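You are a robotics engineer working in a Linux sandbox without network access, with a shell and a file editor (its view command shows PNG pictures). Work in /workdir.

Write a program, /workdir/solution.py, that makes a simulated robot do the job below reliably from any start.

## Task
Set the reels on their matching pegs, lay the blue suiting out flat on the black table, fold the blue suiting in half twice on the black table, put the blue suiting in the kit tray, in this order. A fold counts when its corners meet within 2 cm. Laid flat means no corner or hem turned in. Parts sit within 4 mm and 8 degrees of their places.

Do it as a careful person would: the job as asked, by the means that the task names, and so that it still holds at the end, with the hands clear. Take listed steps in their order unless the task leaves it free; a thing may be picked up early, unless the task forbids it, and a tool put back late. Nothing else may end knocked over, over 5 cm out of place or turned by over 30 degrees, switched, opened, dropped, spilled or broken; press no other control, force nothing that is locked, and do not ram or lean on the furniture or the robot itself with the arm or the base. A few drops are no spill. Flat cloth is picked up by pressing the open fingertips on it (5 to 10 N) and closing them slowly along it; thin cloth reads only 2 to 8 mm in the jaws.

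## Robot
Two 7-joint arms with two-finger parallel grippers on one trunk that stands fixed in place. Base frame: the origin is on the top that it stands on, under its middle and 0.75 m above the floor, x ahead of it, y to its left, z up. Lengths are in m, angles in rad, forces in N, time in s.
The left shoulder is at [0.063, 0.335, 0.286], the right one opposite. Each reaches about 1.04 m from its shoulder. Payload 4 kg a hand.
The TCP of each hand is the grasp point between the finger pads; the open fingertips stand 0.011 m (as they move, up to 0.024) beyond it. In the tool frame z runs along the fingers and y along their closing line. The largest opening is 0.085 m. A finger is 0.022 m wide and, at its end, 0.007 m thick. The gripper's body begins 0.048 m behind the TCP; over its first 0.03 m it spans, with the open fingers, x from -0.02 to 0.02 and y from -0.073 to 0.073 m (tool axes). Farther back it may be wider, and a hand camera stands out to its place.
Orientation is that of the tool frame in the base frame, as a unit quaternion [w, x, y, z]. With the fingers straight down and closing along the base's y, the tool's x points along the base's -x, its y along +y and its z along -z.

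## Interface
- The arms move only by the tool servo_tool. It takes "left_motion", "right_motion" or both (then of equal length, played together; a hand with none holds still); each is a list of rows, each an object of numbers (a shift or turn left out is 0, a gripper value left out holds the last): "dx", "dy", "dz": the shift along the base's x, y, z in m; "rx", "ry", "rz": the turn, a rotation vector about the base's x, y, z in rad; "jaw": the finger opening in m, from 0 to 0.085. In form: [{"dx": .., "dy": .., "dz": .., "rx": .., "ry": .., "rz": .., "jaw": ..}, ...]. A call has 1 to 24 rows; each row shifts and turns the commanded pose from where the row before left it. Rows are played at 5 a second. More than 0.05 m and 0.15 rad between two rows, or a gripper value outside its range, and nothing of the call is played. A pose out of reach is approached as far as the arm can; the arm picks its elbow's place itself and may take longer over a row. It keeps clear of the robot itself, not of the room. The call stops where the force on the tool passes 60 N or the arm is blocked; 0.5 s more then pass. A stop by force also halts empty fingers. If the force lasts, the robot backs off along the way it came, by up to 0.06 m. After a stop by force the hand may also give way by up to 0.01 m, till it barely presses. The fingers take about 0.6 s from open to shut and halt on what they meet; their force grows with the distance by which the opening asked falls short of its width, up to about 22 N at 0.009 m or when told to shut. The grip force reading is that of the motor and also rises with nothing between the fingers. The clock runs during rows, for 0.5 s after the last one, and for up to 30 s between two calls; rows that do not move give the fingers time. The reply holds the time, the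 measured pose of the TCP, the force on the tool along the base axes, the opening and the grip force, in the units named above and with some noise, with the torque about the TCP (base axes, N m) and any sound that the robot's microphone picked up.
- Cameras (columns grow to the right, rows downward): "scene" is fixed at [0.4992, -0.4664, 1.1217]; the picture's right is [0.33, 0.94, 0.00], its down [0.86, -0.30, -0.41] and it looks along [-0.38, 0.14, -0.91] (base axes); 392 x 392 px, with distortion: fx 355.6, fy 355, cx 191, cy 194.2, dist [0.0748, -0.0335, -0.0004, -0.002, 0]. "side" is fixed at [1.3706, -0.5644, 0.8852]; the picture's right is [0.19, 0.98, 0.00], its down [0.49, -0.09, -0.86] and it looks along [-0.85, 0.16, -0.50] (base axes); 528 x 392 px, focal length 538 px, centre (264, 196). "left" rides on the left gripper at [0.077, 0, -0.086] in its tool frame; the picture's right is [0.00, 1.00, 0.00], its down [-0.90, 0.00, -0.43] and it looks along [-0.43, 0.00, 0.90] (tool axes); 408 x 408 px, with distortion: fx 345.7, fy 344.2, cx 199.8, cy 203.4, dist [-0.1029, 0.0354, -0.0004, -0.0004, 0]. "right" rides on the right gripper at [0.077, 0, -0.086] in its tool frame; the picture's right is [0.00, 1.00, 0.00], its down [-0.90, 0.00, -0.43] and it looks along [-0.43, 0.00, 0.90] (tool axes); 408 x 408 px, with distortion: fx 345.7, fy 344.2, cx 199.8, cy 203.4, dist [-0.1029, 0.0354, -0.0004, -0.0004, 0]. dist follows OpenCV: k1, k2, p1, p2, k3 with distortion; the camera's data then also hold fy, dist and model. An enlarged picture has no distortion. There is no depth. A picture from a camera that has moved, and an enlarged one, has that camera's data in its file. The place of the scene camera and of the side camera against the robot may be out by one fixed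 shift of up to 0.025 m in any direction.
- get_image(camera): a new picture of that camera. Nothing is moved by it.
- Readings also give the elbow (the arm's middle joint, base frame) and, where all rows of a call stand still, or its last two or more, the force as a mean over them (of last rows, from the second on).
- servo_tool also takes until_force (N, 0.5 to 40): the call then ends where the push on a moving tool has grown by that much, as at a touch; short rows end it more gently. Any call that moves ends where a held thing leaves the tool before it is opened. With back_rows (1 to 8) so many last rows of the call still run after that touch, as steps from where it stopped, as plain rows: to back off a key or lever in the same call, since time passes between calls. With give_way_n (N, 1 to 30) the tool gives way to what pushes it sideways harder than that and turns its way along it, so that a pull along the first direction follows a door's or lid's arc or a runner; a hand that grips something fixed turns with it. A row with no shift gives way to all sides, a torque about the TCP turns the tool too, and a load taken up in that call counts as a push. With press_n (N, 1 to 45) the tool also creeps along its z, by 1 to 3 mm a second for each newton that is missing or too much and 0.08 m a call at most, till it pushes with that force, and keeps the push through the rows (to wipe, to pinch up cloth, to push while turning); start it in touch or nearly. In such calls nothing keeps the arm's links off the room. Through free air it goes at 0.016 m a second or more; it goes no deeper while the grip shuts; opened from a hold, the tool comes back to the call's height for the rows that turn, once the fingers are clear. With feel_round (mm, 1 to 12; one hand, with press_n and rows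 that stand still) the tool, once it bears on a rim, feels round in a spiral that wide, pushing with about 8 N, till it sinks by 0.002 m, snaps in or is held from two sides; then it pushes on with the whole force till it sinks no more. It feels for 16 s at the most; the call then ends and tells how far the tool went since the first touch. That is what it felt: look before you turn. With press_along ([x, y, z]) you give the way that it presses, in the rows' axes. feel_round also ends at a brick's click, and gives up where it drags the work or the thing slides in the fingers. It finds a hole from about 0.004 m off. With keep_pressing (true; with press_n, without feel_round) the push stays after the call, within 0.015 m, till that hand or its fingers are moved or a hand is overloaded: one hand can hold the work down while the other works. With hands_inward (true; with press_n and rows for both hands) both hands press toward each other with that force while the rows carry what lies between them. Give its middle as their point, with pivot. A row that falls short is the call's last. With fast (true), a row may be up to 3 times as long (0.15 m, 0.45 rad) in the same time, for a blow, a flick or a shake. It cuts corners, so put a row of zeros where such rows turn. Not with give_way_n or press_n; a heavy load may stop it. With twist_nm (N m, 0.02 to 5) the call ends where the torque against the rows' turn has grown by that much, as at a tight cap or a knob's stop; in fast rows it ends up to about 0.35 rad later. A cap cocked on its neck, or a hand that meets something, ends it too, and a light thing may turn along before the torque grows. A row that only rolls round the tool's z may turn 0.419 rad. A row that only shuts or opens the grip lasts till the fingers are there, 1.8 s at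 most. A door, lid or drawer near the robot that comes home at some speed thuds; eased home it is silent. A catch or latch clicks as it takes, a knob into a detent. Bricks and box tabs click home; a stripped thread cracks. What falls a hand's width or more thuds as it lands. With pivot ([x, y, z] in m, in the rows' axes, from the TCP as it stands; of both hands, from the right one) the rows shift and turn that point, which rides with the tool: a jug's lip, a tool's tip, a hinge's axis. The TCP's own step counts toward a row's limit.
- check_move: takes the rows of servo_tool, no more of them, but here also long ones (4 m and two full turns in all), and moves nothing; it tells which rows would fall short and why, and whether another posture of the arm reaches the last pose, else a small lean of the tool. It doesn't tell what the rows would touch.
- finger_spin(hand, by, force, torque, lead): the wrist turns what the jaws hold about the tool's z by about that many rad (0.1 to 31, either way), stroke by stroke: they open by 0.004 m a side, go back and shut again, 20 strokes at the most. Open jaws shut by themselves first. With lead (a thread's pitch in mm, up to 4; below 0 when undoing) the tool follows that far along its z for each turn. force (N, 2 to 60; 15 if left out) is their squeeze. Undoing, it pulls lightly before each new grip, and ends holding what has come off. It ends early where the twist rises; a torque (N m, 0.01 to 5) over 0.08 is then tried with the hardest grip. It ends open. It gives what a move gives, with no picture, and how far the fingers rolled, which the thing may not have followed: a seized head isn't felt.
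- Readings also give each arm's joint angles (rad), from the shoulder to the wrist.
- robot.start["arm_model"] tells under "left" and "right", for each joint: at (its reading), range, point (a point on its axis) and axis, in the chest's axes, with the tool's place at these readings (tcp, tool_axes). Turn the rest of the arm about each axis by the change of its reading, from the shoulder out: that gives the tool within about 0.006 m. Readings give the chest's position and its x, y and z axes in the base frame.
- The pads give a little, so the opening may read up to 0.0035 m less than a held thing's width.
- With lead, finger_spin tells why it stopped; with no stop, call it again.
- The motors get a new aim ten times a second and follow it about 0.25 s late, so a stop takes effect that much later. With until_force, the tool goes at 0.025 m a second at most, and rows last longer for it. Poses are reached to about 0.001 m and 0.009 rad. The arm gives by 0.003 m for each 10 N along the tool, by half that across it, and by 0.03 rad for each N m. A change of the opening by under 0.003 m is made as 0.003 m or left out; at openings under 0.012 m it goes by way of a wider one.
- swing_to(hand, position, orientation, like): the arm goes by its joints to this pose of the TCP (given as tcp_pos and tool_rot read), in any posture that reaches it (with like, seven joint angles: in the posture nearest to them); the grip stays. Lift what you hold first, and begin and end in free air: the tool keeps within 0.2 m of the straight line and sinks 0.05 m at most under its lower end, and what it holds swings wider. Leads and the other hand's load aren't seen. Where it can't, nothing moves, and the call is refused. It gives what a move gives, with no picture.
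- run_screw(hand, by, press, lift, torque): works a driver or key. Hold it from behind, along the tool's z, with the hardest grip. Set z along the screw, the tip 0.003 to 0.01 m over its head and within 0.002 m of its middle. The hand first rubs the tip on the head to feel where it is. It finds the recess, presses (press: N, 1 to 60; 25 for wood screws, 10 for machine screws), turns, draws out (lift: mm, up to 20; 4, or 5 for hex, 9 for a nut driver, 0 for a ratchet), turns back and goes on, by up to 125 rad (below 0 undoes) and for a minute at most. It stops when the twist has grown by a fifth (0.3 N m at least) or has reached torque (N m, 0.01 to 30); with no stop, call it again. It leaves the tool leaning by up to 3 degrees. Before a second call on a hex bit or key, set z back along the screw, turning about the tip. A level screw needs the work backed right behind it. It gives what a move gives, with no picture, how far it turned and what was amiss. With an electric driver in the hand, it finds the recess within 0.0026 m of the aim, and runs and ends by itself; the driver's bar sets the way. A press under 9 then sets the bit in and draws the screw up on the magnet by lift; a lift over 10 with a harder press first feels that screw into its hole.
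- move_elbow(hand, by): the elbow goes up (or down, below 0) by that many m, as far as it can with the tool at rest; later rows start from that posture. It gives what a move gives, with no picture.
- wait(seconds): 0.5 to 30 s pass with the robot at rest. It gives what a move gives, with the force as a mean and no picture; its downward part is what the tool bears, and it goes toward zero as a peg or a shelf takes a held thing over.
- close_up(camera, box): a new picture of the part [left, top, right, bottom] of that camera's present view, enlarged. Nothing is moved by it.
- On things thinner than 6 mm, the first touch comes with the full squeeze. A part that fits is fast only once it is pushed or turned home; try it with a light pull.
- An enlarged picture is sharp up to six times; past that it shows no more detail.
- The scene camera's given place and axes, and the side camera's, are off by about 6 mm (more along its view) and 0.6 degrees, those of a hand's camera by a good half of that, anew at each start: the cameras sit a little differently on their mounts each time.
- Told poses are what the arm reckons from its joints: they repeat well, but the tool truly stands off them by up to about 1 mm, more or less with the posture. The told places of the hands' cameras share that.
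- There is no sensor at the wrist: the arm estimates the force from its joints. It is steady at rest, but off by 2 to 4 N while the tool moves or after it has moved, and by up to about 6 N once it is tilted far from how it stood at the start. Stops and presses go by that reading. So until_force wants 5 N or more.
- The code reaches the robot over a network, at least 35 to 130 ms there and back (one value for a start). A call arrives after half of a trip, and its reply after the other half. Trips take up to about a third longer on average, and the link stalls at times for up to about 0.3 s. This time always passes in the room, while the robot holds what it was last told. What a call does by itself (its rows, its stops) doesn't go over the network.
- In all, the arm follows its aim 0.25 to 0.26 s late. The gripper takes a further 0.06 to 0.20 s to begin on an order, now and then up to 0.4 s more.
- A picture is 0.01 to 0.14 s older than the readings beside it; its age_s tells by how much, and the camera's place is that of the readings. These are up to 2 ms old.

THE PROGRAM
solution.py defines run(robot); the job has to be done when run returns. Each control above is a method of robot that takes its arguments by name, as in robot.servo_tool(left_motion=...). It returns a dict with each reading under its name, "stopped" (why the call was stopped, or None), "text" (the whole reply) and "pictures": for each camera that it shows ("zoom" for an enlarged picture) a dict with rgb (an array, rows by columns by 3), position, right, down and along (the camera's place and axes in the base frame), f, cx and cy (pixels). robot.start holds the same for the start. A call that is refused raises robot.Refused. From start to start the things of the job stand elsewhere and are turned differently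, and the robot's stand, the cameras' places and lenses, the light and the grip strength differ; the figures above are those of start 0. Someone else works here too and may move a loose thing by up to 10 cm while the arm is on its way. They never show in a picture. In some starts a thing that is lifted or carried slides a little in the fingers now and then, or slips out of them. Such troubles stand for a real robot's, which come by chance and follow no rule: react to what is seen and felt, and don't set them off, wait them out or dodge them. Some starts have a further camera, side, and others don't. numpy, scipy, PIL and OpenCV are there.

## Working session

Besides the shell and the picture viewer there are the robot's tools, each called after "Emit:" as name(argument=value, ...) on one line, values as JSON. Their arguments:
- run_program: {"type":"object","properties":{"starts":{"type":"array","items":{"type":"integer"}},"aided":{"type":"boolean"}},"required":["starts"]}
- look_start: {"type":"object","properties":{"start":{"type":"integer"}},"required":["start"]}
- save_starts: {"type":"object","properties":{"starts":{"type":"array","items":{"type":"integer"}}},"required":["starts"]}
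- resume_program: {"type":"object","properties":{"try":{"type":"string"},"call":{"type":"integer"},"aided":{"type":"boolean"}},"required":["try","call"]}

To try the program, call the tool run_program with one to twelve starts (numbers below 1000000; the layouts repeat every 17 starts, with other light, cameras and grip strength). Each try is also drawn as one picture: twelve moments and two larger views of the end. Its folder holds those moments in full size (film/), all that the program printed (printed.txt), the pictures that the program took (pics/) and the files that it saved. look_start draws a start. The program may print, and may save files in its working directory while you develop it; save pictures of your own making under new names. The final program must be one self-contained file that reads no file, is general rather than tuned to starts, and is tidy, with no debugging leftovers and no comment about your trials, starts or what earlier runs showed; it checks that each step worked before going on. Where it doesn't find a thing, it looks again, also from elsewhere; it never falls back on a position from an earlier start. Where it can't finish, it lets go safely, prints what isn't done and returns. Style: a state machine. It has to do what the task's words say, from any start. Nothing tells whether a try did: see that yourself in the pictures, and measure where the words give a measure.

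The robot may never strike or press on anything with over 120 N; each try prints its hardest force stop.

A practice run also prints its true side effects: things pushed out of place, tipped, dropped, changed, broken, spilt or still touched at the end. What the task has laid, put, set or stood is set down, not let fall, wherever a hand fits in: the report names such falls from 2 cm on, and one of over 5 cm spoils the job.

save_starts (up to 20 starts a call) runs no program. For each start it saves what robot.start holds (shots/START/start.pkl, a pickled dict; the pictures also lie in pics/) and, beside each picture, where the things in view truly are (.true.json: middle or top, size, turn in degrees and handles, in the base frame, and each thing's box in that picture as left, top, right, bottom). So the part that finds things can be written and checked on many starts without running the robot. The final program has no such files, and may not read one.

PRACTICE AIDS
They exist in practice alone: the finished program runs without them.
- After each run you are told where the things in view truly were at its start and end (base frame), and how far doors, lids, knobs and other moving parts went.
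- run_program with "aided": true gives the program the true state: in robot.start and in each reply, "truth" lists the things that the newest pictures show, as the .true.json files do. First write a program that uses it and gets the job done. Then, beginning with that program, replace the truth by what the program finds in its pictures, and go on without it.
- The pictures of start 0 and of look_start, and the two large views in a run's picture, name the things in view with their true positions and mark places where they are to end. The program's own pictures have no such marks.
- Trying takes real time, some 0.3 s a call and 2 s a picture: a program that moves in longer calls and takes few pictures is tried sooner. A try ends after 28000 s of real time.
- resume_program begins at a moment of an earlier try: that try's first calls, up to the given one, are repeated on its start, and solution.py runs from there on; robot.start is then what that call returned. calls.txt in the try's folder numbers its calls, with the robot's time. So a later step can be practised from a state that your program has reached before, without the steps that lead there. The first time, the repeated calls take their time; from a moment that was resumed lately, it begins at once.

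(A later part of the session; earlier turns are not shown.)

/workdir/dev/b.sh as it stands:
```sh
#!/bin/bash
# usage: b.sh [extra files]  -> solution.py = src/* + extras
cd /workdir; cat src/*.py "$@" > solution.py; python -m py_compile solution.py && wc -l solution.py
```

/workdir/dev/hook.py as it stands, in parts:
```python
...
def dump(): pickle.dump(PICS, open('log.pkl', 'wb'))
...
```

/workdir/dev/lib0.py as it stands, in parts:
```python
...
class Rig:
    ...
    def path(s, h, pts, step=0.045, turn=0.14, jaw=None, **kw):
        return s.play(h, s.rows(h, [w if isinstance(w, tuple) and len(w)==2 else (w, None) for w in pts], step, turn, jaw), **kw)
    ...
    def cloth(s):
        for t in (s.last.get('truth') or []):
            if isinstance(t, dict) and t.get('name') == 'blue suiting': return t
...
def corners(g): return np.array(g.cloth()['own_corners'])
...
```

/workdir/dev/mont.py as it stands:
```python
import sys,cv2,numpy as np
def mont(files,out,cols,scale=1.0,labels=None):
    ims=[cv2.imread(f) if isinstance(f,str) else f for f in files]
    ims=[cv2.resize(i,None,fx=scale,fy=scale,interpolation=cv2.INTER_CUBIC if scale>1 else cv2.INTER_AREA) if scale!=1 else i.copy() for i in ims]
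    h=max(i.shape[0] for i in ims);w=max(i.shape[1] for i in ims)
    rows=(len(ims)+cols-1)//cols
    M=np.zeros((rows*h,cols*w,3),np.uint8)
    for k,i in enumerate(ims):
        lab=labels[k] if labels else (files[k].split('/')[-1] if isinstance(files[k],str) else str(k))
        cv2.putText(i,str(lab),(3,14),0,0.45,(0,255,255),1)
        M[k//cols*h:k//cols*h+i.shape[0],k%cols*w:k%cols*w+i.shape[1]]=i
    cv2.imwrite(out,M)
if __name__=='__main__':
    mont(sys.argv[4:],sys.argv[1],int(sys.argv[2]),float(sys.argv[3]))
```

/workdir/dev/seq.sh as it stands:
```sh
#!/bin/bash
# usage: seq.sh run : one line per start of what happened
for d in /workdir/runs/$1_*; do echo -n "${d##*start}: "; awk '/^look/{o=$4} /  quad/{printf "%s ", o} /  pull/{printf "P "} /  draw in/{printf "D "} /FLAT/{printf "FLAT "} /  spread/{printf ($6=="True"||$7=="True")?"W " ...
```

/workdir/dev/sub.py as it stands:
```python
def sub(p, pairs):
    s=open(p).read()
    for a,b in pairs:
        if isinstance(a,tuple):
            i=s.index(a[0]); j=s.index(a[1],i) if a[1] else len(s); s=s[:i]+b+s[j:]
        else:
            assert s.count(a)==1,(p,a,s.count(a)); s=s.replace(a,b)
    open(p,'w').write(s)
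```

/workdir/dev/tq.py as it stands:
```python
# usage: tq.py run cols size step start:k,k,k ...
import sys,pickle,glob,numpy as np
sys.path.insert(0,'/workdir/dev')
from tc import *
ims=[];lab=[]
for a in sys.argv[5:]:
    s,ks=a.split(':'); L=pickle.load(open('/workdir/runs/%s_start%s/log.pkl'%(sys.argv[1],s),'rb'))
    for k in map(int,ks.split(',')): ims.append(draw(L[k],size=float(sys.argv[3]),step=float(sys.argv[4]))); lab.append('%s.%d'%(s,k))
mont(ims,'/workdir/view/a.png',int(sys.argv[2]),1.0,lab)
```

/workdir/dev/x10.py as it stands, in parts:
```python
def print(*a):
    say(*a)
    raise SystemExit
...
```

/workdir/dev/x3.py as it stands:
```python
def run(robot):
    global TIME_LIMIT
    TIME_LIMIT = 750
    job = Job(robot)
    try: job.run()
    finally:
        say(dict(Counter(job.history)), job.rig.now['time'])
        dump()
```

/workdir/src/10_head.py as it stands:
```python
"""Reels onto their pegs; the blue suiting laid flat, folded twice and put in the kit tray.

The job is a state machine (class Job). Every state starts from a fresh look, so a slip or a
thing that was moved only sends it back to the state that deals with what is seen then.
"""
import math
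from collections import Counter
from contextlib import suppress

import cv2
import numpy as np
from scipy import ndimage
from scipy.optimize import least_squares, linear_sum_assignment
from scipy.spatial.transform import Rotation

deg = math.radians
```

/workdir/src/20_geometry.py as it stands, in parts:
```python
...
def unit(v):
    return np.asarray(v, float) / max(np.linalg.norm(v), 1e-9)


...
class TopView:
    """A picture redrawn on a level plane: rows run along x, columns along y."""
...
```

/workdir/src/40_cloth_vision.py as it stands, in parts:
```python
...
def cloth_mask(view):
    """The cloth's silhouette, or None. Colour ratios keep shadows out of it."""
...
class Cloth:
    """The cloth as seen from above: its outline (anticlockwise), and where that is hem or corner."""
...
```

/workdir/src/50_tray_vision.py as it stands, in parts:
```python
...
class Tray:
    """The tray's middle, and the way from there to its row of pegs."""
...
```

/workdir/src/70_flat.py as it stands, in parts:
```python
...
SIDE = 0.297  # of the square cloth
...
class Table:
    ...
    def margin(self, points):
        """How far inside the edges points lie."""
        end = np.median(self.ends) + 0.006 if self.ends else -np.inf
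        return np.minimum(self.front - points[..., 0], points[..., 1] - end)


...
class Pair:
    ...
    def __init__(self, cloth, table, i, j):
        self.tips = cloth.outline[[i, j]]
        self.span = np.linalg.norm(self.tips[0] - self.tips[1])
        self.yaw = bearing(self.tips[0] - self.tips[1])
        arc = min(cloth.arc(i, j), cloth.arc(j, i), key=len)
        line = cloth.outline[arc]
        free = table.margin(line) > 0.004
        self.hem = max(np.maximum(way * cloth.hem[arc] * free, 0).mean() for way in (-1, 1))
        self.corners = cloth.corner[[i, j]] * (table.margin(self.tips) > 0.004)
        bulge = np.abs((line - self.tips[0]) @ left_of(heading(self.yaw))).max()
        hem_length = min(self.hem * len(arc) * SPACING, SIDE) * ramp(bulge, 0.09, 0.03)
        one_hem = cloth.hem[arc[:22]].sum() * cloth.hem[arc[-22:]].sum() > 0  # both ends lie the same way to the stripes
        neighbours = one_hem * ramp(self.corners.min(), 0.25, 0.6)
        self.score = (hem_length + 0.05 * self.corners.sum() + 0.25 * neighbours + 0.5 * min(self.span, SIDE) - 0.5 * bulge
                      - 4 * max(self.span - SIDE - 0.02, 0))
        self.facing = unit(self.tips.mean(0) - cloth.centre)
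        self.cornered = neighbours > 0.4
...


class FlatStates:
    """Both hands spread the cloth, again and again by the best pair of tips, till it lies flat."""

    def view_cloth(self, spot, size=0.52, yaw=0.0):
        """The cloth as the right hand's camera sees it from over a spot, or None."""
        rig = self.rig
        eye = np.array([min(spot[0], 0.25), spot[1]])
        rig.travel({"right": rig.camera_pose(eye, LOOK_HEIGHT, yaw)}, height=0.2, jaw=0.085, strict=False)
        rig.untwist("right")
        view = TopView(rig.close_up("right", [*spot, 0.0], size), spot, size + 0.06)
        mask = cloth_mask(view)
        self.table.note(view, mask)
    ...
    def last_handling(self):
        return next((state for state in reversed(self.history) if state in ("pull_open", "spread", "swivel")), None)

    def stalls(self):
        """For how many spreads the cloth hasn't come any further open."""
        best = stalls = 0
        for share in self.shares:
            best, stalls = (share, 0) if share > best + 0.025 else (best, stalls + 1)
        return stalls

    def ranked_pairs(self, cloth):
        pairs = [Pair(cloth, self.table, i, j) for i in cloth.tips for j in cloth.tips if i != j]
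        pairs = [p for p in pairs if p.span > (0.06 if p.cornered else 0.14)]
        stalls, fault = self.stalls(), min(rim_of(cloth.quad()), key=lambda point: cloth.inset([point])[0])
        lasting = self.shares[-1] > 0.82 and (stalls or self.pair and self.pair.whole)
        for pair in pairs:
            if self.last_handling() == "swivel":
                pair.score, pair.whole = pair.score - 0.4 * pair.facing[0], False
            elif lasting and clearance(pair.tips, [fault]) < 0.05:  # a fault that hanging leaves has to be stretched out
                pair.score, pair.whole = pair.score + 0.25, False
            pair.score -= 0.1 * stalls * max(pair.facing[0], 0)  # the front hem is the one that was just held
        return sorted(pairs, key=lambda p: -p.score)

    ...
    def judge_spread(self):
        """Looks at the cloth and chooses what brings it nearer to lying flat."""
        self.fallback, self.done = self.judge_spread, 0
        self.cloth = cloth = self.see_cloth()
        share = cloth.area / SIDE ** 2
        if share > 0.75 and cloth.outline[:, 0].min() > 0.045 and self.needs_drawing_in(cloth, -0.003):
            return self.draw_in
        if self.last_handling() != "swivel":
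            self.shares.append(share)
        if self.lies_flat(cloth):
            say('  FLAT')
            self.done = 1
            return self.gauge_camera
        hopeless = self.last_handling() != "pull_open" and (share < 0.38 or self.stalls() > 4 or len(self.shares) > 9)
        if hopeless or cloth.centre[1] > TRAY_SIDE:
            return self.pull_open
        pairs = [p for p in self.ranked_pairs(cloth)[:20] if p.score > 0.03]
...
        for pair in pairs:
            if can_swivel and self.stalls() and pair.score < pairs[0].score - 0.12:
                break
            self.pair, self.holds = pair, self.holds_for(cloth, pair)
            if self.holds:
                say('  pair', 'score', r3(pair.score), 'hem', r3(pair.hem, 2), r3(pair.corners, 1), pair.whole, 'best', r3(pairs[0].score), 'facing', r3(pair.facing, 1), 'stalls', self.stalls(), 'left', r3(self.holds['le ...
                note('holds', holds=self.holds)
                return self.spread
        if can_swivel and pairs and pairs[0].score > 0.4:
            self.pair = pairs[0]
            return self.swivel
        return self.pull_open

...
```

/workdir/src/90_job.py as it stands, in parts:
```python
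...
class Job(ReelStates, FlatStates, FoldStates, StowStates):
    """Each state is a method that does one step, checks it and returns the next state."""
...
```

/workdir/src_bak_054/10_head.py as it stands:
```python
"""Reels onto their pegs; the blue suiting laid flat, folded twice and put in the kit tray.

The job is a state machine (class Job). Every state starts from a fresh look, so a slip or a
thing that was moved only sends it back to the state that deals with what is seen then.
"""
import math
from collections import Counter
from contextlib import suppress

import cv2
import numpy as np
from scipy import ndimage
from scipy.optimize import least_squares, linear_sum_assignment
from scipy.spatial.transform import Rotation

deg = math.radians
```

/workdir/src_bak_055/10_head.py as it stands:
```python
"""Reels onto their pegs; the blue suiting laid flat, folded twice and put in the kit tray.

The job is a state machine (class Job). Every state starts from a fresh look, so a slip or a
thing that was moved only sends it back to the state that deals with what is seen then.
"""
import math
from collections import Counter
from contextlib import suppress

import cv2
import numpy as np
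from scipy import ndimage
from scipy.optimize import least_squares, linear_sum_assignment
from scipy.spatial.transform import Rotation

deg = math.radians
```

View /workdir/view/a.png

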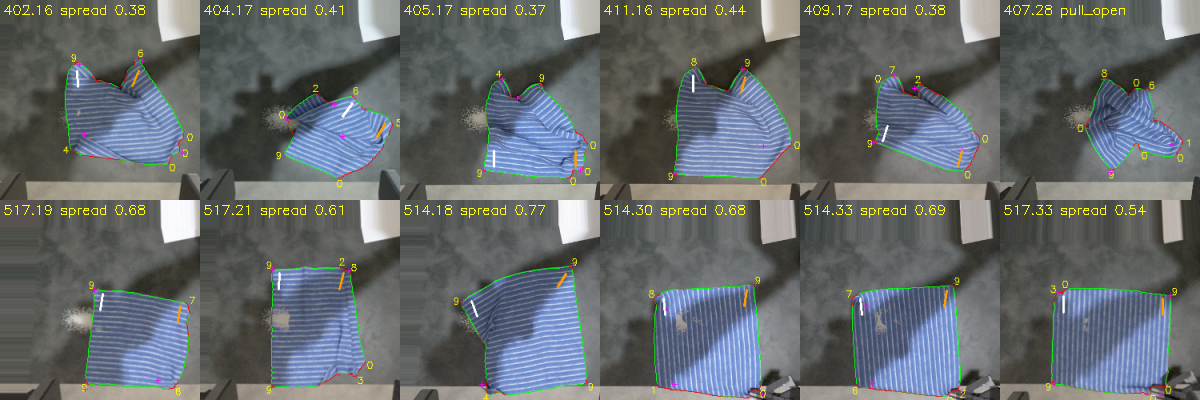

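```bash
cd /workdir && cat > /tmp/b.py <<'E'
import sys; sys.argv=['','1','055:517:21:0.6']
exec(open('/workdir/dev/rk.py').read())
for s,k,sh in ((517,19,[.62,.66]),(517,21,[.62,.66,.68]),(517,23,[.62,.66,.68,.68]),(514,29,[.4,.82,.83]),(514,32,[.4,.83,.87,.87]),(514,35,[.4,.83,.87,.87,.88]),(517,35,[.35,.95,.97])):
    e=pickle.load(open('/workdir/runs/055_start%d/log.pkl'%s,'rb'))[k]
    job=Job(R); job.history=['spread']; job.shares=sh; job.table.fronts=[0.38]; job.table.ends=[-0.92]
    v=TopView(e['pic'],e['cloth']['centre'],0.56); c=Cloth(v,cloth_mask(v))
    print(s,k,job.stalls())
    for p in job.ranked_pairs(c)[:8:2]: print('  ',round(p.score,2),p.whole,np.round(p.facing,1),np.round(p.corners,1),round(p.hem,2),round(p.span,3),np.round(job.table.margin(p.tips),3))
E
python /tmp/b.py;  python dev/tq.py 055 7 0.44 0.002 517:19,21,23 514:29,32,35 517:35
```

```text
517 19 0
   0.68 False [-1.   0.1] [1.  0.8] 0.94 0.234 [0.23  0.195]
   0.38 False [-0.1 -1. ] [1. 0.] 0.89 0.236 [ 0.23  -0.005]
   0.26 False [0.1 1. ] [0.  0.8] 0.58 0.212 [-0.014  0.195]
   0.12 False [-0.5 -0.8] [1. 0.] 0.49 0.316 [ 0.23  -0.014]
517 21 1
   0.61 False [-1. -0.] [1.  0.9] 0.84 0.195 [0.213 0.274]
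   0.44 False [ 0. -1.] [1. 0.] 0.82 0.289 [ 0.213 -0.01 ]
   0.4 False [-0.1  1. ] [0.3 0.9] 0.81 0.261 [0.014 0.274]
   0.38 False [-0.2  1. ] [0.9 0.1] 0.97 0.227 [0.274 0.05 ]
517 23 2
   0.45 False [-0.2 -1. ] [1. 0.] 0.87 0.291 [0.271 0.002]
   0.28 False [-1.   0.2] [1.  0.1] 0.51 0.223 [0.271 0.211]
   0.26 False [-1.   0.2] [1. 0.] 0.42 0.244 [0.271 0.165]
   0.23 False [0.3 1. ] [0.  0.1] 0.63 0.247 [-0.033  0.211]
514 29 1
   0.86 False [-0. -1.] [0.4 1. ] 0.87 0.288 [0.242 0.019]
   0.78 True [0. 1.] [1. 1.] 0.95 0.298 [0.007 0.305]
   0.75 False [-1.   0.1] [0.4 1. ] 0.79 0.218 [0.242 0.305]
   0.67 False [-0.1 -1. ] [1. 0.] 0.76 0.308 [0.019 0.278]
514 32 1
   0.97 False [ 0.1 -1. ] [0.7 1. ] 0.89 0.287 [0.167 0.007]
   0.94 False [-1.  -0.1] [0.7 1. ] 0.9 0.25 [0.167 0.322]
   0.78 True [-0.1  1. ] [1. 1.] 0.95 0.298 [0.025 0.322]
   0.63 False [1.  0.1] [1. 1.] 0.93 0.258 [0.007 0.025]
514 35 2
   0.96 False [ 0.1 -1. ] [0.8 1. ] 0.91 0.284 [0.164 0.006]
   0.94 False [-1.  -0.1] [0.8 1. ] 0.89 0.252 [0.164 0.319]
   0.78 True [-0.1  1. ] [1. 1.] 0.95 0.294 [0.026 0.319]
   0.52 False [1.  0.1] [1. 1.] 0.92 0.258 [0.006 0.026]
517 35 1
   0.77 True [0.1 1. ] [1. 1.] 0.95 0.291 [0.019 0.31 ]
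   0.69 False [-0. -1.] [0. 1.] 0.8 0.299 [0.2   0.028]
   0.68 False [ 0.1 -1. ] [0. 1.] 0.95 0.262 [0.167 0.028]
   0.67 False [-1.   0.1] [0. 1.] 0.96 0.253 [0.2  0.31]
```

View /workdir/view/a.png

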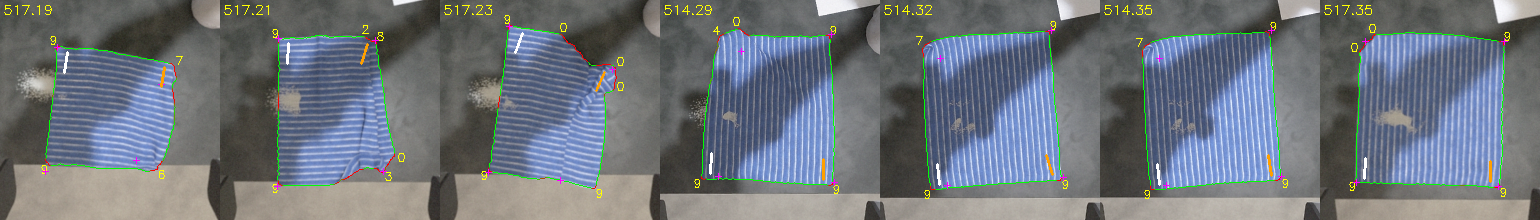

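```bash
cd /workdir && cat > /tmp/e.py <<'E'
import sys; sys.path.insert(0,'/workdir/dev')
from sub import sub
sub('src/70_flat.py', [
 ('(table.margin(self.tips) > 0.004)','(table.margin(self.tips) > -0.012)'),
 (('        self.score = (hem_length','\n\n\nclass FlatStates'),'''        self.cornered = neighbours > 0.4
        self.whole = neighbours > 0.7 and self.hem > 0.75 and abs(self.span - SIDE) < 0.03
        self.facing = unit(self.tips.mean(0) - cloth.centre)
        self.score = (hem_length + 0.05 * self.corners.sum() + 0.25 * neighbours + 0.1 * self.whole + 0.5 * min(self.span, SIDE)
                      - 0.5 * bulge - 4 * max(self.span - SIDE - 0.02, 0))'''),
 ('lasting = self.shares[-1] > 0.82 and (stalls or self.pair and self.pair.whole)','lasting = self.shares[-1] > 0.82 and (stalls > 2 or self.pair and self.pair.whole)'),
 ('pair.score + 0.25, False','pair.score + 0.5, False'),
 ('''                pair.score, pair.whole = pair.score - 0.4 * pair.facing[0], False
''','''                pair.score, pair.whole = pair.score - 0.4 * pair.facing[0], pair.whole and self.pair.whole
'''),
 ('if share > 0.75 and cloth.outline','if share > 0.55 and cloth.outline'),
 ('''        can_swivel = share > 0.6 and self.last_handling() != "swivel"
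''','''        can_swivel = share > 0.55 and self.last_handling() == "spread" and pairs and pairs[0].score > 0.5
'''),
 ('if can_swivel and self.stalls() and pair.score < pairs[0].score - 0.12:','if can_swivel and pair.score < pairs[0].score - 0.14:'),
 ('if can_swivel and pairs and pairs[0].score > 0.4:','if can_swivel:'),
])
E
python /tmp/e.py; python /tmp/b.py; cat > dev/x20.py <<'E'
def run(robot):
    job = Job(robot); rig = job.rig; job.table.fronts = [0.3796] * 3; job.cloth_at = np.array([0.22, -0.58]); job.tray = Tray([0.22, -0.07], deg(90))
    job.history = ['spread']; job.shares = [0.85]; job.reels_set = True; job.fallback = job.judge_spread
    global TIME_LIMIT
    TIME_LIMIT = rig.now['time'] + 260
    job.gauge_camera = None
    try: job.run()
    finally: dump()
E
dev/b.sh dev/hook.py dev/x20.py
```

```text
517 19 0
   0.68 False [-0.1 -1. ] [1. 1.] 0.89 0.236 [ 0.23  -0.005]
   0.68 False [-1.   0.1] [1.  0.8] 0.94 0.234 [0.23  0.195]
   0.26 False [0.1 1. ] [0.  0.8] 0.58 0.212 [-0.014  0.195]
   0.16 False [1.  0.1] [1.  0.8] 0.29 0.319 [-0.005  0.195]
517 21 1
   0.84 True [ 0. -1.] [1. 1.] 0.82 0.289 [ 0.213 -0.01 ]
   0.61 False [-1. -0.] [1.  0.9] 0.84 0.195 [0.213 0.274]
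   0.4 False [-0.1  1. ] [0.3 0.9] 0.81 0.261 [0.014 0.274]
   0.38 False [-0.2  1. ] [0.9 0.1] 0.97 0.227 [0.274 0.05 ]
517 23 2
   0.85 True [-0.2 -1. ] [1. 1.] 0.87 0.291 [0.271 0.002]
   0.28 False [-1.   0.2] [1.  0.1] 0.51 0.223 [0.271 0.211]
   0.26 False [-1.   0.2] [1. 0.] 0.42 0.244 [0.271 0.165]
   0.23 False [0.3 1. ] [0.  0.1] 0.63 0.247 [-0.033  0.211]
514 29 1
   0.88 True [0. 1.] [1. 1.] 0.95 0.298 [0.007 0.305]
   0.63 False [ 1. -0.] [1. 1.] 0.95 0.257 [0.019 0.007]
   0.61 False [-0. -1.] [0.4 1. ] 0.87 0.288 [0.242 0.019]
   0.5 False [-1.   0.1] [0.4 1. ] 0.79 0.218 [0.242 0.305]
514 32 1
   0.88 True [-0.1  1. ] [1. 1.] 0.95 0.298 [0.025 0.322]
   0.82 True [ 0.1 -1. ] [0.7 1. ] 0.89 0.287 [0.167 0.007]
   0.69 False [-1.  -0.1] [0.7 1. ] 0.9 0.25 [0.167 0.322]
   0.63 False [1.  0.1] [1. 1.] 0.93 0.258 [0.007 0.025]
514 35 2
   0.88 True [-0.1  1. ] [1. 1.] 0.95 0.294 [0.026 0.319]
   0.81 True [ 0.1 -1. ] [0.8 1. ] 0.91 0.284 [0.164 0.006]
   0.69 False [-1.  -0.1] [0.8 1. ] 0.89 0.252 [0.164 0.319]
   0.52 False [1.  0.1] [1. 1.] 0.92 0.258 [0.006 0.026]
517 35 1
   0.87 True [0.1 1. ] [1. 1.] 0.95 0.291 [0.019 0.31 ]
   0.76 True [ 1. -0.] [1. 1.] 0.93 0.283 [0.028 0.019]
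   0.44 False [-0. -1.] [0. 1.] 0.8 0.299 [0.2   0.028]
   0.43 False [ 0.1 -1. ] [0. 1.] 0.95 0.262 [0.167 0.028]
1608 solution.py
```

Emit:
resume_program(try="055_start514", call=223, aided=true)

```text
start 514: the program ran to its end; ended at 491 s after 32 calls; force stops 0; side effects: none; picture: runs/058_start514/film.png
truly, at the start (base frame, m): kit tray middle [0.22, -0.071, 0.02], turned -2.0 degrees; cream thread reel middle [0.268, -0.142, 0.031], turned -2.0 degrees; teal thread reel middle [0.163, -0.131, 0.031], turned -2.0 degrees; orange thread reel middle [0.179, -0.049, 0.031], turned -2.0 degrees; purple thread reel middle [0.276, -0.06, 0.031], turned -2.0 degrees; blue suiting middle [0.092, -0.765, 0.012], its own corners [[0.01, -0.77, 0.0], [0.044, -0.674, 0.0], [0.104, -0.668, 0.036], [0.184, -0.881, 0.0]], 37% lying open; black table top [-0.057, -0.128, 0.0], turned 90.0 degrees; kit tray top [0.219, -0.101, 0.005], turned -2.0 degrees
truly, at the end (base frame, m): kit tray middle [0.22, -0.07, 0.02], turned -2.0 degrees; cream thread reel middle [0.142, 0.045, 0.031], turned -2.0 degrees; teal thread reel middle [0.196, 0.043, 0.031], turned -2.0 degrees; orange thread reel middle [0.252, 0.041, 0.031], turned -2.0 degrees; purple thread reel middle [0.306, 0.039, 0.031], turned -2.0 degrees; blue suiting middle [0.204, -0.615, 0.001], its own corners [[0.356, -0.474, 0.0], [0.065, -0.461, 0.0], [0.054, -0.757, 0.0], [0.349, -0.763, 0.0]], 99% lying open; black table top [-0.057, -0.128, 0.0], turned 90.0 degrees; kit tray top [0.219, -0.101, 0.005], turned -2.0 degrees
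not done: fold it twice; put it in the tray
```

```bash
cd /workdir; cut -c1-170 runs/058_start514/log.txt; python dev/tc.py 6 1.0 058
```

```text
look 1 open 0.87 top 0.021 [[344, -470, 0], [360, -701, 0], [106, -715, 0], [49, -493, 0]]
  quad [0.302, 0.267, 0.299, 0.255] [0.014, 0.002] area 0.892 margin 0.006
  swivel 86.0
look 2 open 0.83 top 0.025 [[80, -478, 0], [313, -506, 0], [263, -753, 0], [46, -741, 0]]
  quad [0.243, 0.305, 0.272, 0.274] [0.018, 0.008] area 0.84 margin 0.027
  pair score 1.231 hem 0.94 [1.0, 1.0] True best 1.231 facing [-1.0, 0.2] stalls 0 left [0.114, -0.508] [66.0, 30.0]
  spread [0.0016, 0.0019] span 0.25 True t 459.3
look 3 open 0.83 top 0.024 [[371, -488, 10], [176, -440, 0], [159, -735, 0], [413, -739, -64]]
  back True [-0.112, -0.022]
look 4 open 0.99 top 0.006 [[356, -474, 0], [65, -461, 0], [54, -757, 0], [349, -763, 0]]
  quad [0.3, 0.293, 0.296, 0.295] [0.004, 0.003] area 0.999 margin 0.017
  FLAT
```

View /workdir/view/a.png

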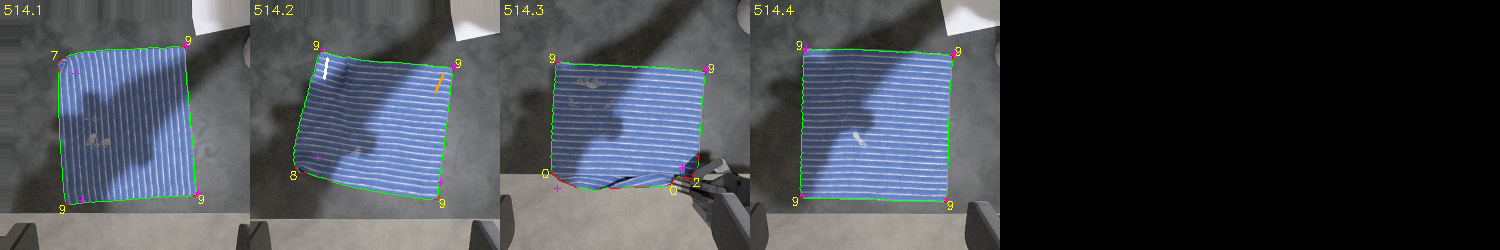

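```bash
cd /workdir
sed -i 's/TIME_LIMIT = 750/TIME_LIMIT = 680/' dev/x3.py; sed -i 's|/  pull/{printf "P "}|/  pull/{printf "P "} /  swivel/{printf "SW "}|' dev/seq.sh; dev/b.sh dev/hook.py dev/x3.py
```

```text
1608 solution.py
```

Emit:
run_program(starts=[539,540,541,542,543,544,545,546,547,548,549,550], aided=true)

```text
start 539: the program ran to its end; ended at 696 s after 351 calls; force stops 0; side effects: none; picture: runs/059_start539/film.png
truly, at the start (base frame, m): kit tray middle [0.235, -0.017, 0.02], turned -169.0 degrees; cream thread reel middle [0.173, 0.042, 0.031], turned -169.0 degrees; teal thread reel middle [0.277, 0.054, 0.031], turned -169.0 degrees; orange thread reel middle [0.28, -0.029, 0.031], turned -169.0 degrees; purple thread reel middle [0.182, -0.039, 0.031], turned -169.0 degrees; blue suiting middle [0.078, -0.797, 0.014], its own corners [[-0.003, -0.819, 0.0], [0.004, -0.716, 0.0], [0.021, -0.757, 0.008], [0.194, -0.855, 0.0]], 28% lying open; black table top [-0.057, -0.129, 0.0], turned 90.0 degrees; kit tray top [0.229, 0.013, 0.005], turned -169.0 degrees
truly, at the end (base frame, m): kit tray middle [0.235, -0.017, 0.02], turned -169.0 degrees; cream thread reel middle [0.337, -0.112, 0.031], turned -167.0 degrees; teal thread reel middle [0.283, -0.121, 0.031], turned -167.0 degrees; orange thread reel middle [0.23, -0.131, 0.031], turned -168.0 degrees; purple thread reel middle [0.175, -0.142, 0.031], turned -167.0 degrees; blue suiting middle [0.176, -0.615, 0.001], its own corners [[0.094, -0.468, 0.001], [0.324, -0.475, 0.0], [0.318, -0.762, 0.0], [0.057, -0.749, 0.0]], 89% lying open; black table top [-0.057, -0.129, 0.0], turned 90.0 degrees; kit tray top [0.229, 0.013, 0.005], turned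 -169.0 degrees; small card sheet middle [-0.107, -0.345, 0.0], its own corners [[0.025, -0.47, 0.0], [-0.034, -0.179, 0.0], [-0.24, -0.221, 0.001], [-0.18, -0.512, 0.0]], 100% lying open; large card sheet middle [-0.27, -0.354, 0.036], its own corners [[-0.086, -0.502, 0.001], [-0.111, -0.2, 0.005], [-0.486, -0.221, 0.057], [-0.4, -0.52, 0.052]], 100% lying open
spread: stopped in row 12 (left hand): the held thing left the tool; the commanded pose is now the measured one
spread: the left and right hand fell short of its pose
not done: lay the suiting flat; fold it twice; put it in the tray

start 540: the program ran to its end; ended at 468 s after 236 calls; force stops 0; side effects: none; picture: runs/059_start540/film.png
truly, at the start (base frame, m): kit tray middle [0.204, -0.096, 0.02], turned -172.0 degrees; cream thread reel middle [0.144, -0.034, 0.031], turned -172.0 degrees; teal thread reel middle [0.249, -0.027, 0.031], turned -172.0 degrees; orange thread reel middle [0.248, -0.11, 0.031], turned -172.0 degrees; purple thread reel middle [0.15, -0.116, 0.031], turned -172.0 degrees; blue suiting middle [0.028, -0.827, 0.015], its own corners [[-0.064, -0.821, 0.001], [0.007, -0.726, 0.0], [0.001, -0.757, 0.011], [0.103, -0.94, -0.003]], 28% lying open; black table top [-0.057, -0.128, 0.0], turned 90.0 degrees; kit tray top [0.2, -0.066, 0.005], turned -172.0 degrees
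truly, at the end (base frame, m): kit tray middle [0.204, -0.096, 0.02], turned -172.0 degrees; cream thread reel middle [0.301, -0.195, 0.031], turned -171.0 degrees; teal thread reel middle [0.248, -0.203, 0.031], turned -171.0 degrees; orange thread reel middle [0.193, -0.212, 0.031], turned -172.0 degrees; purple thread reel middle [0.138, -0.219, 0.031], turned -171.0 degrees; blue suiting middle [0.197, -0.075, 0.007], its own corners [[0.285, -0.118, 0.006], [0.281, -0.127, 0.005], [0.281, -0.128, 0.006], [0.267, -0.117, 0.007]], 27% lying open; black table top [-0.057, -0.128, 0.0], turned 90.0 degrees; kit tray top [0.199, -0.066, 0.005], turned -172.0 degrees
done

start 541: the program ran to its end; ended at 684 s after 346 calls; force stops 0; side effects: none; picture: runs/059_start541/film.png
truly, at the start (base frame, m): kit tray middle [0.193, -0.047, 0.02], turned 8.0 degrees; cream thread reel middle [0.252, -0.109, 0.031], turned 8.0 degrees; teal thread reel middle [0.147, -0.116, 0.031], turned 8.0 degrees; orange thread reel middle [0.149, -0.033, 0.031], turned 8.0 degrees; purple thread reel middle [0.247, -0.027, 0.031], turned 8.0 degrees; blue suiting middle [0.05, -0.819, 0.014], its own corners [[-0.032, -0.841, 0.003], [-0.03, -0.749, 0.012], [-0.005, -0.76, 0.01], [0.165, -0.864, 0.001]], 28% lying open; black table top [-0.057, -0.129, 0.0], turned 90.0 degrees; kit tray top [0.197, -0.077, 0.005], turned 8.0 degrees
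truly, at the end (base frame, m): kit tray middle [0.193, -0.047, 0.02], turned 8.0 degrees; cream thread reel middle [0.096, 0.053, 0.031], turned 8.0 degrees; teal thread reel middle [0.151, 0.06, 0.031], turned 9.0 degrees; orange thread reel middle [0.206, 0.068, 0.031], turned 9.0 degrees; purple thread reel middle [0.26, 0.076, 0.031], turned 9.0 degrees; blue suiting middle [0.259, -0.569, 0.0], its own corners [[0.117, -0.716, 0.0], [0.395, -0.703, 0.005], [0.382, -0.426, -0.026], [0.114, -0.426, 0.0]], 96% lying open; black table top [-0.057, -0.129, 0.0], turned 90.0 degrees; kit tray top [0.198, -0.077, 0.005], turned 8.0 degrees
spread: stopped in row 17 (right hand): the held thing left the tool; the commanded pose is now the measured one
draw_back: too little of the suiting lies on the table
not done: fold it twice; put it in the tray

start 542: the program ran to its end; ended at 434 s after 217 calls; force stops 0; side effects: none; picture: runs/059_start542/film.png
truly, at the start (base frame, m): kit tray middle [0.219, -0.066, 0.02], turned 11.0 degrees; cream thread reel middle [0.281, -0.125, 0.031], turned 11.0 degrees; teal thread reel middle [0.177, -0.137, 0.031], turned 11.0 degrees; orange thread reel middle [0.174, -0.054, 0.031], turned 11.0 degrees; purple thread reel middle [0.272, -0.044, 0.031], turned 11.0 degrees; blue suiting middle [0.103, -0.827, 0.013], its own corners [[0.011, -0.819, 0.0], [0.063, -0.729, 0.0], [0.069, -0.783, 0.008], [0.19, -0.947, -0.003]], 32% lying open; black table top [-0.057, -0.128, 0.0], turned 90.0 degrees; kit tray top [0.225, -0.096, 0.005], turned 11.0 degrees
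truly, at the end (base frame, m): kit tray middle [0.219, -0.066, 0.02], turned 11.0 degrees; cream thread reel middle [0.118, 0.028, 0.031], turned 12.0 degrees; teal thread reel middle [0.171, 0.039, 0.031], turned 12.0 degrees; orange thread reel middle [0.225, 0.05, 0.031], turned 13.0 degrees; purple thread reel middle [0.278, 0.06, 0.031], turned 12.0 degrees; blue suiting middle [0.226, -0.1, 0.007], its own corners [[0.314, -0.144, 0.005], [0.313, -0.146, 0.006], [0.316, -0.147, 0.006], [0.309, -0.147, 0.008]], 27% lying open; black table top [-0.057, -0.128, 0.0], turned 90.0 degrees; kit tray top [0.225, -0.096, 0.005], turned 11.0 degrees
stand_reel_up: a reel is missing
done

start 543: the program ran to its end; ended at 693 s after 372 calls; force stops 0; side effects: none; picture: runs/059_start543/film.png
truly, at the start (base frame, m): kit tray middle [0.234, -0.107, 0.02], turned 1.0 degrees; cream thread reel middle [0.286, -0.176, 0.031], turned 1.0 degrees; teal thread reel middle [0.18, -0.17, 0.031], turned 1.0 degrees; orange thread reel middle [0.192, -0.088, 0.031], turned 1.0 degrees; purple thread reel middle [0.29, -0.094, 0.031], turned 1.0 degrees; blue suiting middle [0.037, -0.708, 0.012], its own corners [[-0.043, -0.736, 0.0], [-0.028, -0.631, 0.0], [0.005, -0.647, 0.034], [0.156, -0.796, 0.0]], 35% lying open; black table top [-0.057, -0.129, 0.0], turned 90.0 degrees; kit tray top [0.235, -0.137, 0.005], turned 1.0 degrees
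truly, at the end (base frame, m): kit tray middle [0.234, -0.107, 0.02], turned 1.0 degrees; cream thread reel middle [0.149, 0.003, 0.031], turned 1.0 degrees; teal thread reel middle [0.205, 0.005, 0.031], turned 2.0 degrees; orange thread reel middle [0.259, 0.007, 0.031], turned 2.0 degrees; purple thread reel middle [0.315, 0.007, 0.031], turned 2.0 degrees; blue suiting middle [0.26, -0.566, -0.001], its own corners [[0.113, -0.715, 0.0], [0.117, -0.424, 0.0], [0.383, -0.423, -0.027], [0.397, -0.697, -0.019]], 94% lying open; black table top [-0.057, -0.129, 0.0], turned 90.0 degrees; kit tray top [0.235, -0.137, 0.005], turned 1.0 degrees
spread: stopped in row 2 (right hand): the held thing left the tool; the commanded pose is now the measured one
spread: stopped in row 19 (left hand): the held thing left the tool; the commanded pose is now the measured one
take_hem: the jaws missed the hem
not done: fold it twice; put it in the tray

start 544: the program ran to its end; ended at 597 s after 352 calls; force stops 0; side effects: none; picture: runs/059_start544/film.png
truly, at the start (base frame, m): kit tray middle [0.19, -0.056, 0.02], turned -4.0 degrees; cream thread reel middle [0.235, -0.129, 0.031], turned -4.0 degrees; teal thread reel middle [0.131, -0.114, 0.031], turned -4.0 degrees; orange thread reel middle [0.149, -0.033, 0.031], turned -4.0 degrees; purple thread reel middle [0.246, -0.048, 0.031], turned -4.0 degrees; blue suiting middle [0.043, -0.79, 0.013], its own corners [[-0.052, -0.8, 0.0], [-0.028, -0.708, 0.0], [0.006, -0.696, 0.003], [0.137, -0.892, 0.0]], 33% lying open; black table top [-0.057, -0.128, 0.0], turned 90.0 degrees; kit tray top [0.188, -0.087, 0.005], turned -4.0 degrees
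truly, at the end (base frame, m): kit tray middle [0.189, -0.056, 0.02], turned -4.0 degrees; cream thread reel middle [0.114, 0.061, 0.031], turned -4.0 degrees; teal thread reel middle [0.169, 0.058, 0.031], turned -4.0 degrees; orange thread reel middle [0.224, 0.054, 0.031], turned -4.0 degrees; purple thread reel middle [0.278, 0.05, 0.031], turned -4.0 degrees; blue suiting middle [0.257, -0.493, 0.0], its own corners [[0.399, -0.562, -0.013], [0.108, -0.562, 0.001], [0.108, -0.562, 0.0], [0.396, -0.561, -0.017]], 52% lying open; black table top [-0.057, -0.128, 0.0], turned 90.0 degrees; kit tray top [0.187, -0.087, 0.005], turned -4.0 degrees
take_hem: the left and right hand fell short of its pose
take_hem: the right hand fell short of its pose
turn_strip: the right hand fell short of its pose
turn_strip: the right hand fell short of its pose
take_hem: the left hand fell short of its pose
draw_in: the suiting's rear side is out of reach
draw_in: the suiting's rear side is out of reach
draw_in: the suiting's rear side is out of reach
draw_in: the suiting's rear side is out of reach
draw_in: the suiting's rear side is out of reach
draw_in: the suiting's rear side is out of reach
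draw_in: the suiting's rear side is out of reach
draw_in: the suiting's rear side is out of reach
not done: fold it twice; put it in the tray

start 545: the program ran to its end; ended at 405 s after 194 calls; force stops 0; side effects: none; picture: runs/059_start545/film.png
truly, at the start (base frame, m): kit tray middle [0.199, -0.074, 0.02], turned 3.0 degrees; cream thread reel middle [0.252, -0.142, 0.031], turned 3.0 degrees; teal thread reel middle [0.147, -0.139, 0.031], turned 3.0 degrees; orange thread reel middle [0.156, -0.056, 0.031], turned 3.0 degrees; purple thread reel middle [0.254, -0.06, 0.031], turned 3.0 degrees; blue suiting middle [0.022, -0.807, 0.014], its own corners [[-0.07, -0.821, 0.0], [-0.02, -0.708, 0.0], [-0.008, -0.748, 0.003], [0.1, -0.916, 0.0]], 28% lying open; black table top [-0.057, -0.128, 0.0], turned 90.0 degrees; kit tray top [0.2, -0.105, 0.005], turned 3.0 degrees
truly, at the end (base frame, m): kit tray middle [0.199, -0.074, 0.02], turned 3.0 degrees; cream thread reel middle [0.111, 0.035, 0.031], turned 3.0 degrees; teal thread reel middle [0.166, 0.037, 0.031], turned 3.0 degrees; orange thread reel middle [0.221, 0.04, 0.031], turned 3.0 degrees; purple thread reel middle [0.277, 0.042, 0.031], turned 3.0 degrees; blue suiting middle [0.201, -0.107, 0.007], its own corners [[0.283, -0.163, 0.006], [0.281, -0.165, 0.005], [0.276, -0.171, 0.007], [0.282, -0.165, 0.006]], 26% lying open; black table top [-0.057, -0.128, 0.0], turned 90.0 degrees; kit tray top [0.2, -0.105, 0.005], turned 3.0 degrees
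done

start 546: the program ran to its end; ended at 690 s after 356 calls; force stops 0; side effects: none; picture: runs/059_start546/film.png
truly, at the start (base frame, m): kit tray middle [0.221, -0.154, 0.02], turned 89.0 degrees; cream thread reel middle [0.292, -0.105, 0.031], turned 89.0 degrees; teal thread reel middle [0.283, -0.21, 0.031], turned 89.0 degrees; orange thread reel middle [0.201, -0.196, 0.031], turned 89.0 degrees; purple thread reel middle [0.21, -0.098, 0.031], turned 89.0 degrees; blue suiting middle [0.09, -0.758, 0.013], its own corners [[0.029, -0.821, 0.004], [0.01, -0.695, 0.014], [0.05, -0.722, 0.02], [0.215, -0.829, 0.0]], 32% lying open; black table top [-0.057, -0.128, 0.0], turned 90.0 degrees; kit tray top [0.252, -0.155, 0.005], turned 89.0 degrees
truly, at the end (base frame, m): kit tray middle [0.221, -0.155, 0.02], turned 89.0 degrees; cream thread reel middle [0.109, -0.237, 0.031], turned 83.0 degrees; teal thread reel middle [0.108, -0.181, 0.031], turned 89.0 degrees; orange thread reel middle [0.109, -0.125, 0.031], turned 90.0 degrees; purple thread reel middle [0.11, -0.071, 0.031], turned 89.0 degrees; blue suiting middle [0.259, -0.625, -0.001], its own corners [[0.163, -0.808, 0.0], [0.1, -0.545, 0.0], [0.359, -0.446, 0.0], [0.397, -0.717, -0.052]], 93% lying open; black table top [-0.057, -0.128, 0.0], turned 90.0 degrees; kit tray top [0.252, -0.155, 0.005], turned 89.0 degrees; small card sheet middle [-0.107, -0.345, 0.0], its own corners [[0.025, -0.47, 0.0], [-0.034, -0.179, 0.0], [-0.24, -0.221, 0.001], [-0.18, -0.512, 0.0]], 100% lying open
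spread: stopped in row 1 (left hand): the held thing left the tool; the commanded pose is now the measured one
not done: lay the suiting flat; fold it twice; put it in the tray

start 547: the program ran to its end; ended at 387 s after 190 calls; force stops 0; side effects: none; picture: runs/059_start547/film.png
truly, at the start (base frame, m): kit tray middle [0.226, -0.1, 0.02], turned 172.0 degrees; cream thread reel middle [0.186, -0.024, 0.031], turned 172.0 degrees; teal thread reel middle [0.289, -0.047, 0.031], turned 172.0 degrees; orange thread reel middle [0.264, -0.126, 0.031], turned 172.0 degrees; purple thread reel middle [0.168, -0.104, 0.031], turned 172.0 degrees; blue suiting middle [0.095, -0.826, 0.014], its own corners [[0.005, -0.848, 0.002], [0.021, -0.738, 0.0], [0.055, -0.762, 0.001], [0.211, -0.891, 0.0]], 29% lying open; black table top [-0.057, -0.128, 0.0], turned 90.0 degrees; kit tray top [0.23, -0.07, 0.005], turned 172.0 degrees
truly, at the end (base frame, m): kit tray middle [0.225, -0.1, 0.02], turned 172.0 degrees; cream thread reel middle [0.29, -0.222, 0.031], turned 172.0 degrees; teal thread reel middle [0.237, -0.214, 0.031], turned 170.0 degrees; orange thread reel middle [0.182, -0.207, 0.031], turned 170.0 degrees; purple thread reel middle [0.127, -0.199, 0.031], turned 171.0 degrees; blue suiting middle [0.227, -0.075, 0.007], its own corners [[0.294, -0.146, 0.005], [0.295, -0.146, 0.006], [0.297, -0.148, 0.007], [0.29, -0.147, 0.007]], 26% lying open; kit tray top [0.23, -0.07, 0.005], turned 172.0 degrees
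done

start 548: the program ran to its end; ended at 438 s after 224 calls; force stops 0; side effects: none; picture: runs/059_start548/film.png
truly, at the start (base frame, m): kit tray middle [0.22, -0.071, 0.02], turned -2.0 degrees; cream thread reel middle [0.268, -0.142, 0.031], turned -2.0 degrees; teal thread reel middle [0.163, -0.131, 0.031], turned -2.0 degrees; orange thread reel middle [0.179, -0.049, 0.031], turned -2.0 degrees; purple thread reel middle [0.276, -0.06, 0.031], turned -2.0 degrees; blue suiting middle [0.092, -0.765, 0.012], its own corners [[0.01, -0.77, 0.0], [0.044, -0.674, 0.0], [0.104, -0.668, 0.036], [0.184, -0.881, 0.0]], 37% lying open; black table top [-0.057, -0.128, 0.0], turned 90.0 degrees; kit tray top [0.219, -0.101, 0.005], turned -2.0 degrees
truly, at the end (base frame, m): kit tray middle [0.22, -0.07, 0.02], turned -2.0 degrees; cream thread reel middle [0.142, 0.044, 0.031], turned -2.0 degrees; teal thread reel middle [0.197, 0.043, 0.031], turned -2.0 degrees; orange thread reel middle [0.252, 0.041, 0.031], turned -2.0 degrees; purple thread reel middle [0.307, 0.039, 0.031], turned -2.0 degrees; blue suiting middle [0.22, -0.102, 0.007], its own corners [[0.298, -0.167, 0.006], [0.293, -0.167, 0.006], [0.297, -0.166, 0.005], [0.285, -0.169, 0.007]], 26% lying open; black table top [-0.057, -0.128, 0.0], turned 90.0 degrees; kit tray top [0.219, -0.101, 0.005], turned -2.0 degrees
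done

start 549: the program ran to its end; ended at 542 s after 270 calls; force stops 0; side effects: none; picture: runs/059_start549/film.png
truly, at the start (base frame, m): kit tray middle [0.237, -0.073, 0.02], turned 9.0 degrees; cream thread reel middle [0.298, -0.134, 0.031], turned 9.0 degrees; teal thread reel middle [0.193, -0.143, 0.031], turned 9.0 degrees; orange thread reel middle [0.192, -0.06, 0.031], turned 9.0 degrees; purple thread reel middle [0.29, -0.053, 0.031], turned 9.0 degrees; blue suiting middle [0.078, -0.795, 0.015], its own corners [[-0.015, -0.844, 0.019], [0.003, -0.724, 0.018], [0.043, -0.719, 0.0], [0.185, -0.871, 0.0]], 29% lying open; black table top [-0.057, -0.129, 0.0], turned 90.0 degrees; kit tray top [0.242, -0.104, 0.005], turned 9.0 degrees
truly, at the end (base frame, m): kit tray middle [0.237, -0.073, 0.02], turned 9.0 degrees; cream thread reel middle [0.138, 0.024, 0.031], turned 10.0 degrees; teal thread reel middle [0.192, 0.032, 0.031], turned 10.0 degrees; orange thread reel middle [0.247, 0.042, 0.031], turned 10.0 degrees; purple thread reel middle [0.3, 0.051, 0.031], turned 12.0 degrees; blue suiting middle [0.244, -0.106, 0.007], its own corners [[0.331, -0.158, 0.006], [0.33, -0.15, 0.007], [0.329, -0.15, 0.005], [0.322, -0.162, 0.009]], 27% lying open; black table top [-0.057, -0.129, 0.0], turned 90.0 degrees; kit tray top [0.242, -0.103, 0.005], turned 9.0 degrees
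done

start 550: the program ran to its end; ended at 697 s after 356 calls; force stops 0; side effects: none; picture: runs/059_start550/film.png
truly, at the start (base frame, m): kit tray middle [0.183, -0.093, 0.02], turned 179.0 degrees; cream thread reel middle [0.134, -0.022, 0.031], turned 179.0 degrees; teal thread reel middle [0.239, -0.032, 0.031], turned 179.0 degrees; orange thread reel middle [0.224, -0.114, 0.031], turned 179.0 degrees; purple thread reel middle [0.126, -0.104, 0.031], turned 179.0 degrees; blue suiting middle [0.062, -0.809, 0.013], its own corners [[-0.023, -0.846, 0.0], [0.011, -0.722, 0.0], [0.031, -0.721, 0.002], [0.159, -0.913, 0.0]], 33% lying open; black table top [-0.057, -0.228, 0.0], turned 90.0 degrees; kit tray top [0.183, -0.063, 0.005], turned 179.0 degrees
truly, at the end (base frame, m): kit tray middle [0.183, -0.093, 0.02], turned 179.0 degrees; cream thread reel middle [0.263, -0.207, 0.031], turned 179.0 degrees; teal thread reel middle [0.208, -0.205, 0.031], turned 179.0 degrees; orange thread reel middle [0.153, -0.204, 0.031], turned 179.0 degrees; purple thread reel middle [0.097, -0.203, 0.031], turned 179.0 degrees; blue suiting middle [0.192, -0.594, 0.001], its own corners [[0.066, -0.759, 0.002], [0.356, -0.719, 0.0], [0.323, -0.435, 0.0], [0.032, -0.471, 0.009]], 100% lying open; black table top [-0.057, -0.228, 0.0], turned 90.0 degrees; kit tray top [0.183, -0.063, 0.005], turned 179.0 degrees; small card sheet middle [-0.107, -0.445, 0.0], its own corners [[0.025, -0.57, 0.0], [-0.034, -0.279, 0.0], [-0.24, -0.321, 0.001], [-0.18, -0.612, 0.0]], 100% lying open; narrow cloth offcut middle [-0.065, -0.271, 0.001], its own corners [[0.005, -0.325, 0.001], [-0.049, -0.222, 0.002], [-0.132, -0.251, 0.0],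 [-0.134, -0.305, 0.012]], 100% lying open; large card sheet middle [-0.27, -0.454, 0.036], its own corners [[-0.086, -0.602, 0.001], [-0.111, -0.3, 0.005], [-0.486, -0.321, 0.057], [-0.4, -0.619, 0.052]], 100% lying open; large cloth offcut middle [-0.165, -0.223, 0.004], its own corners [[-0.119, -0.305, 0.011], [-0.08, -0.2, 0.003], [-0.233, -0.114, 0.002], [-0.242, -0.26, 0.001]], 100% lying open
draw_back: the right hand fell short of its pose
spread: stopped in row 20 (right hand): the held thing left the tool; the commanded pose is now the measured one
not done: lay the suiting flat; fold it twice; put it in the tray
```

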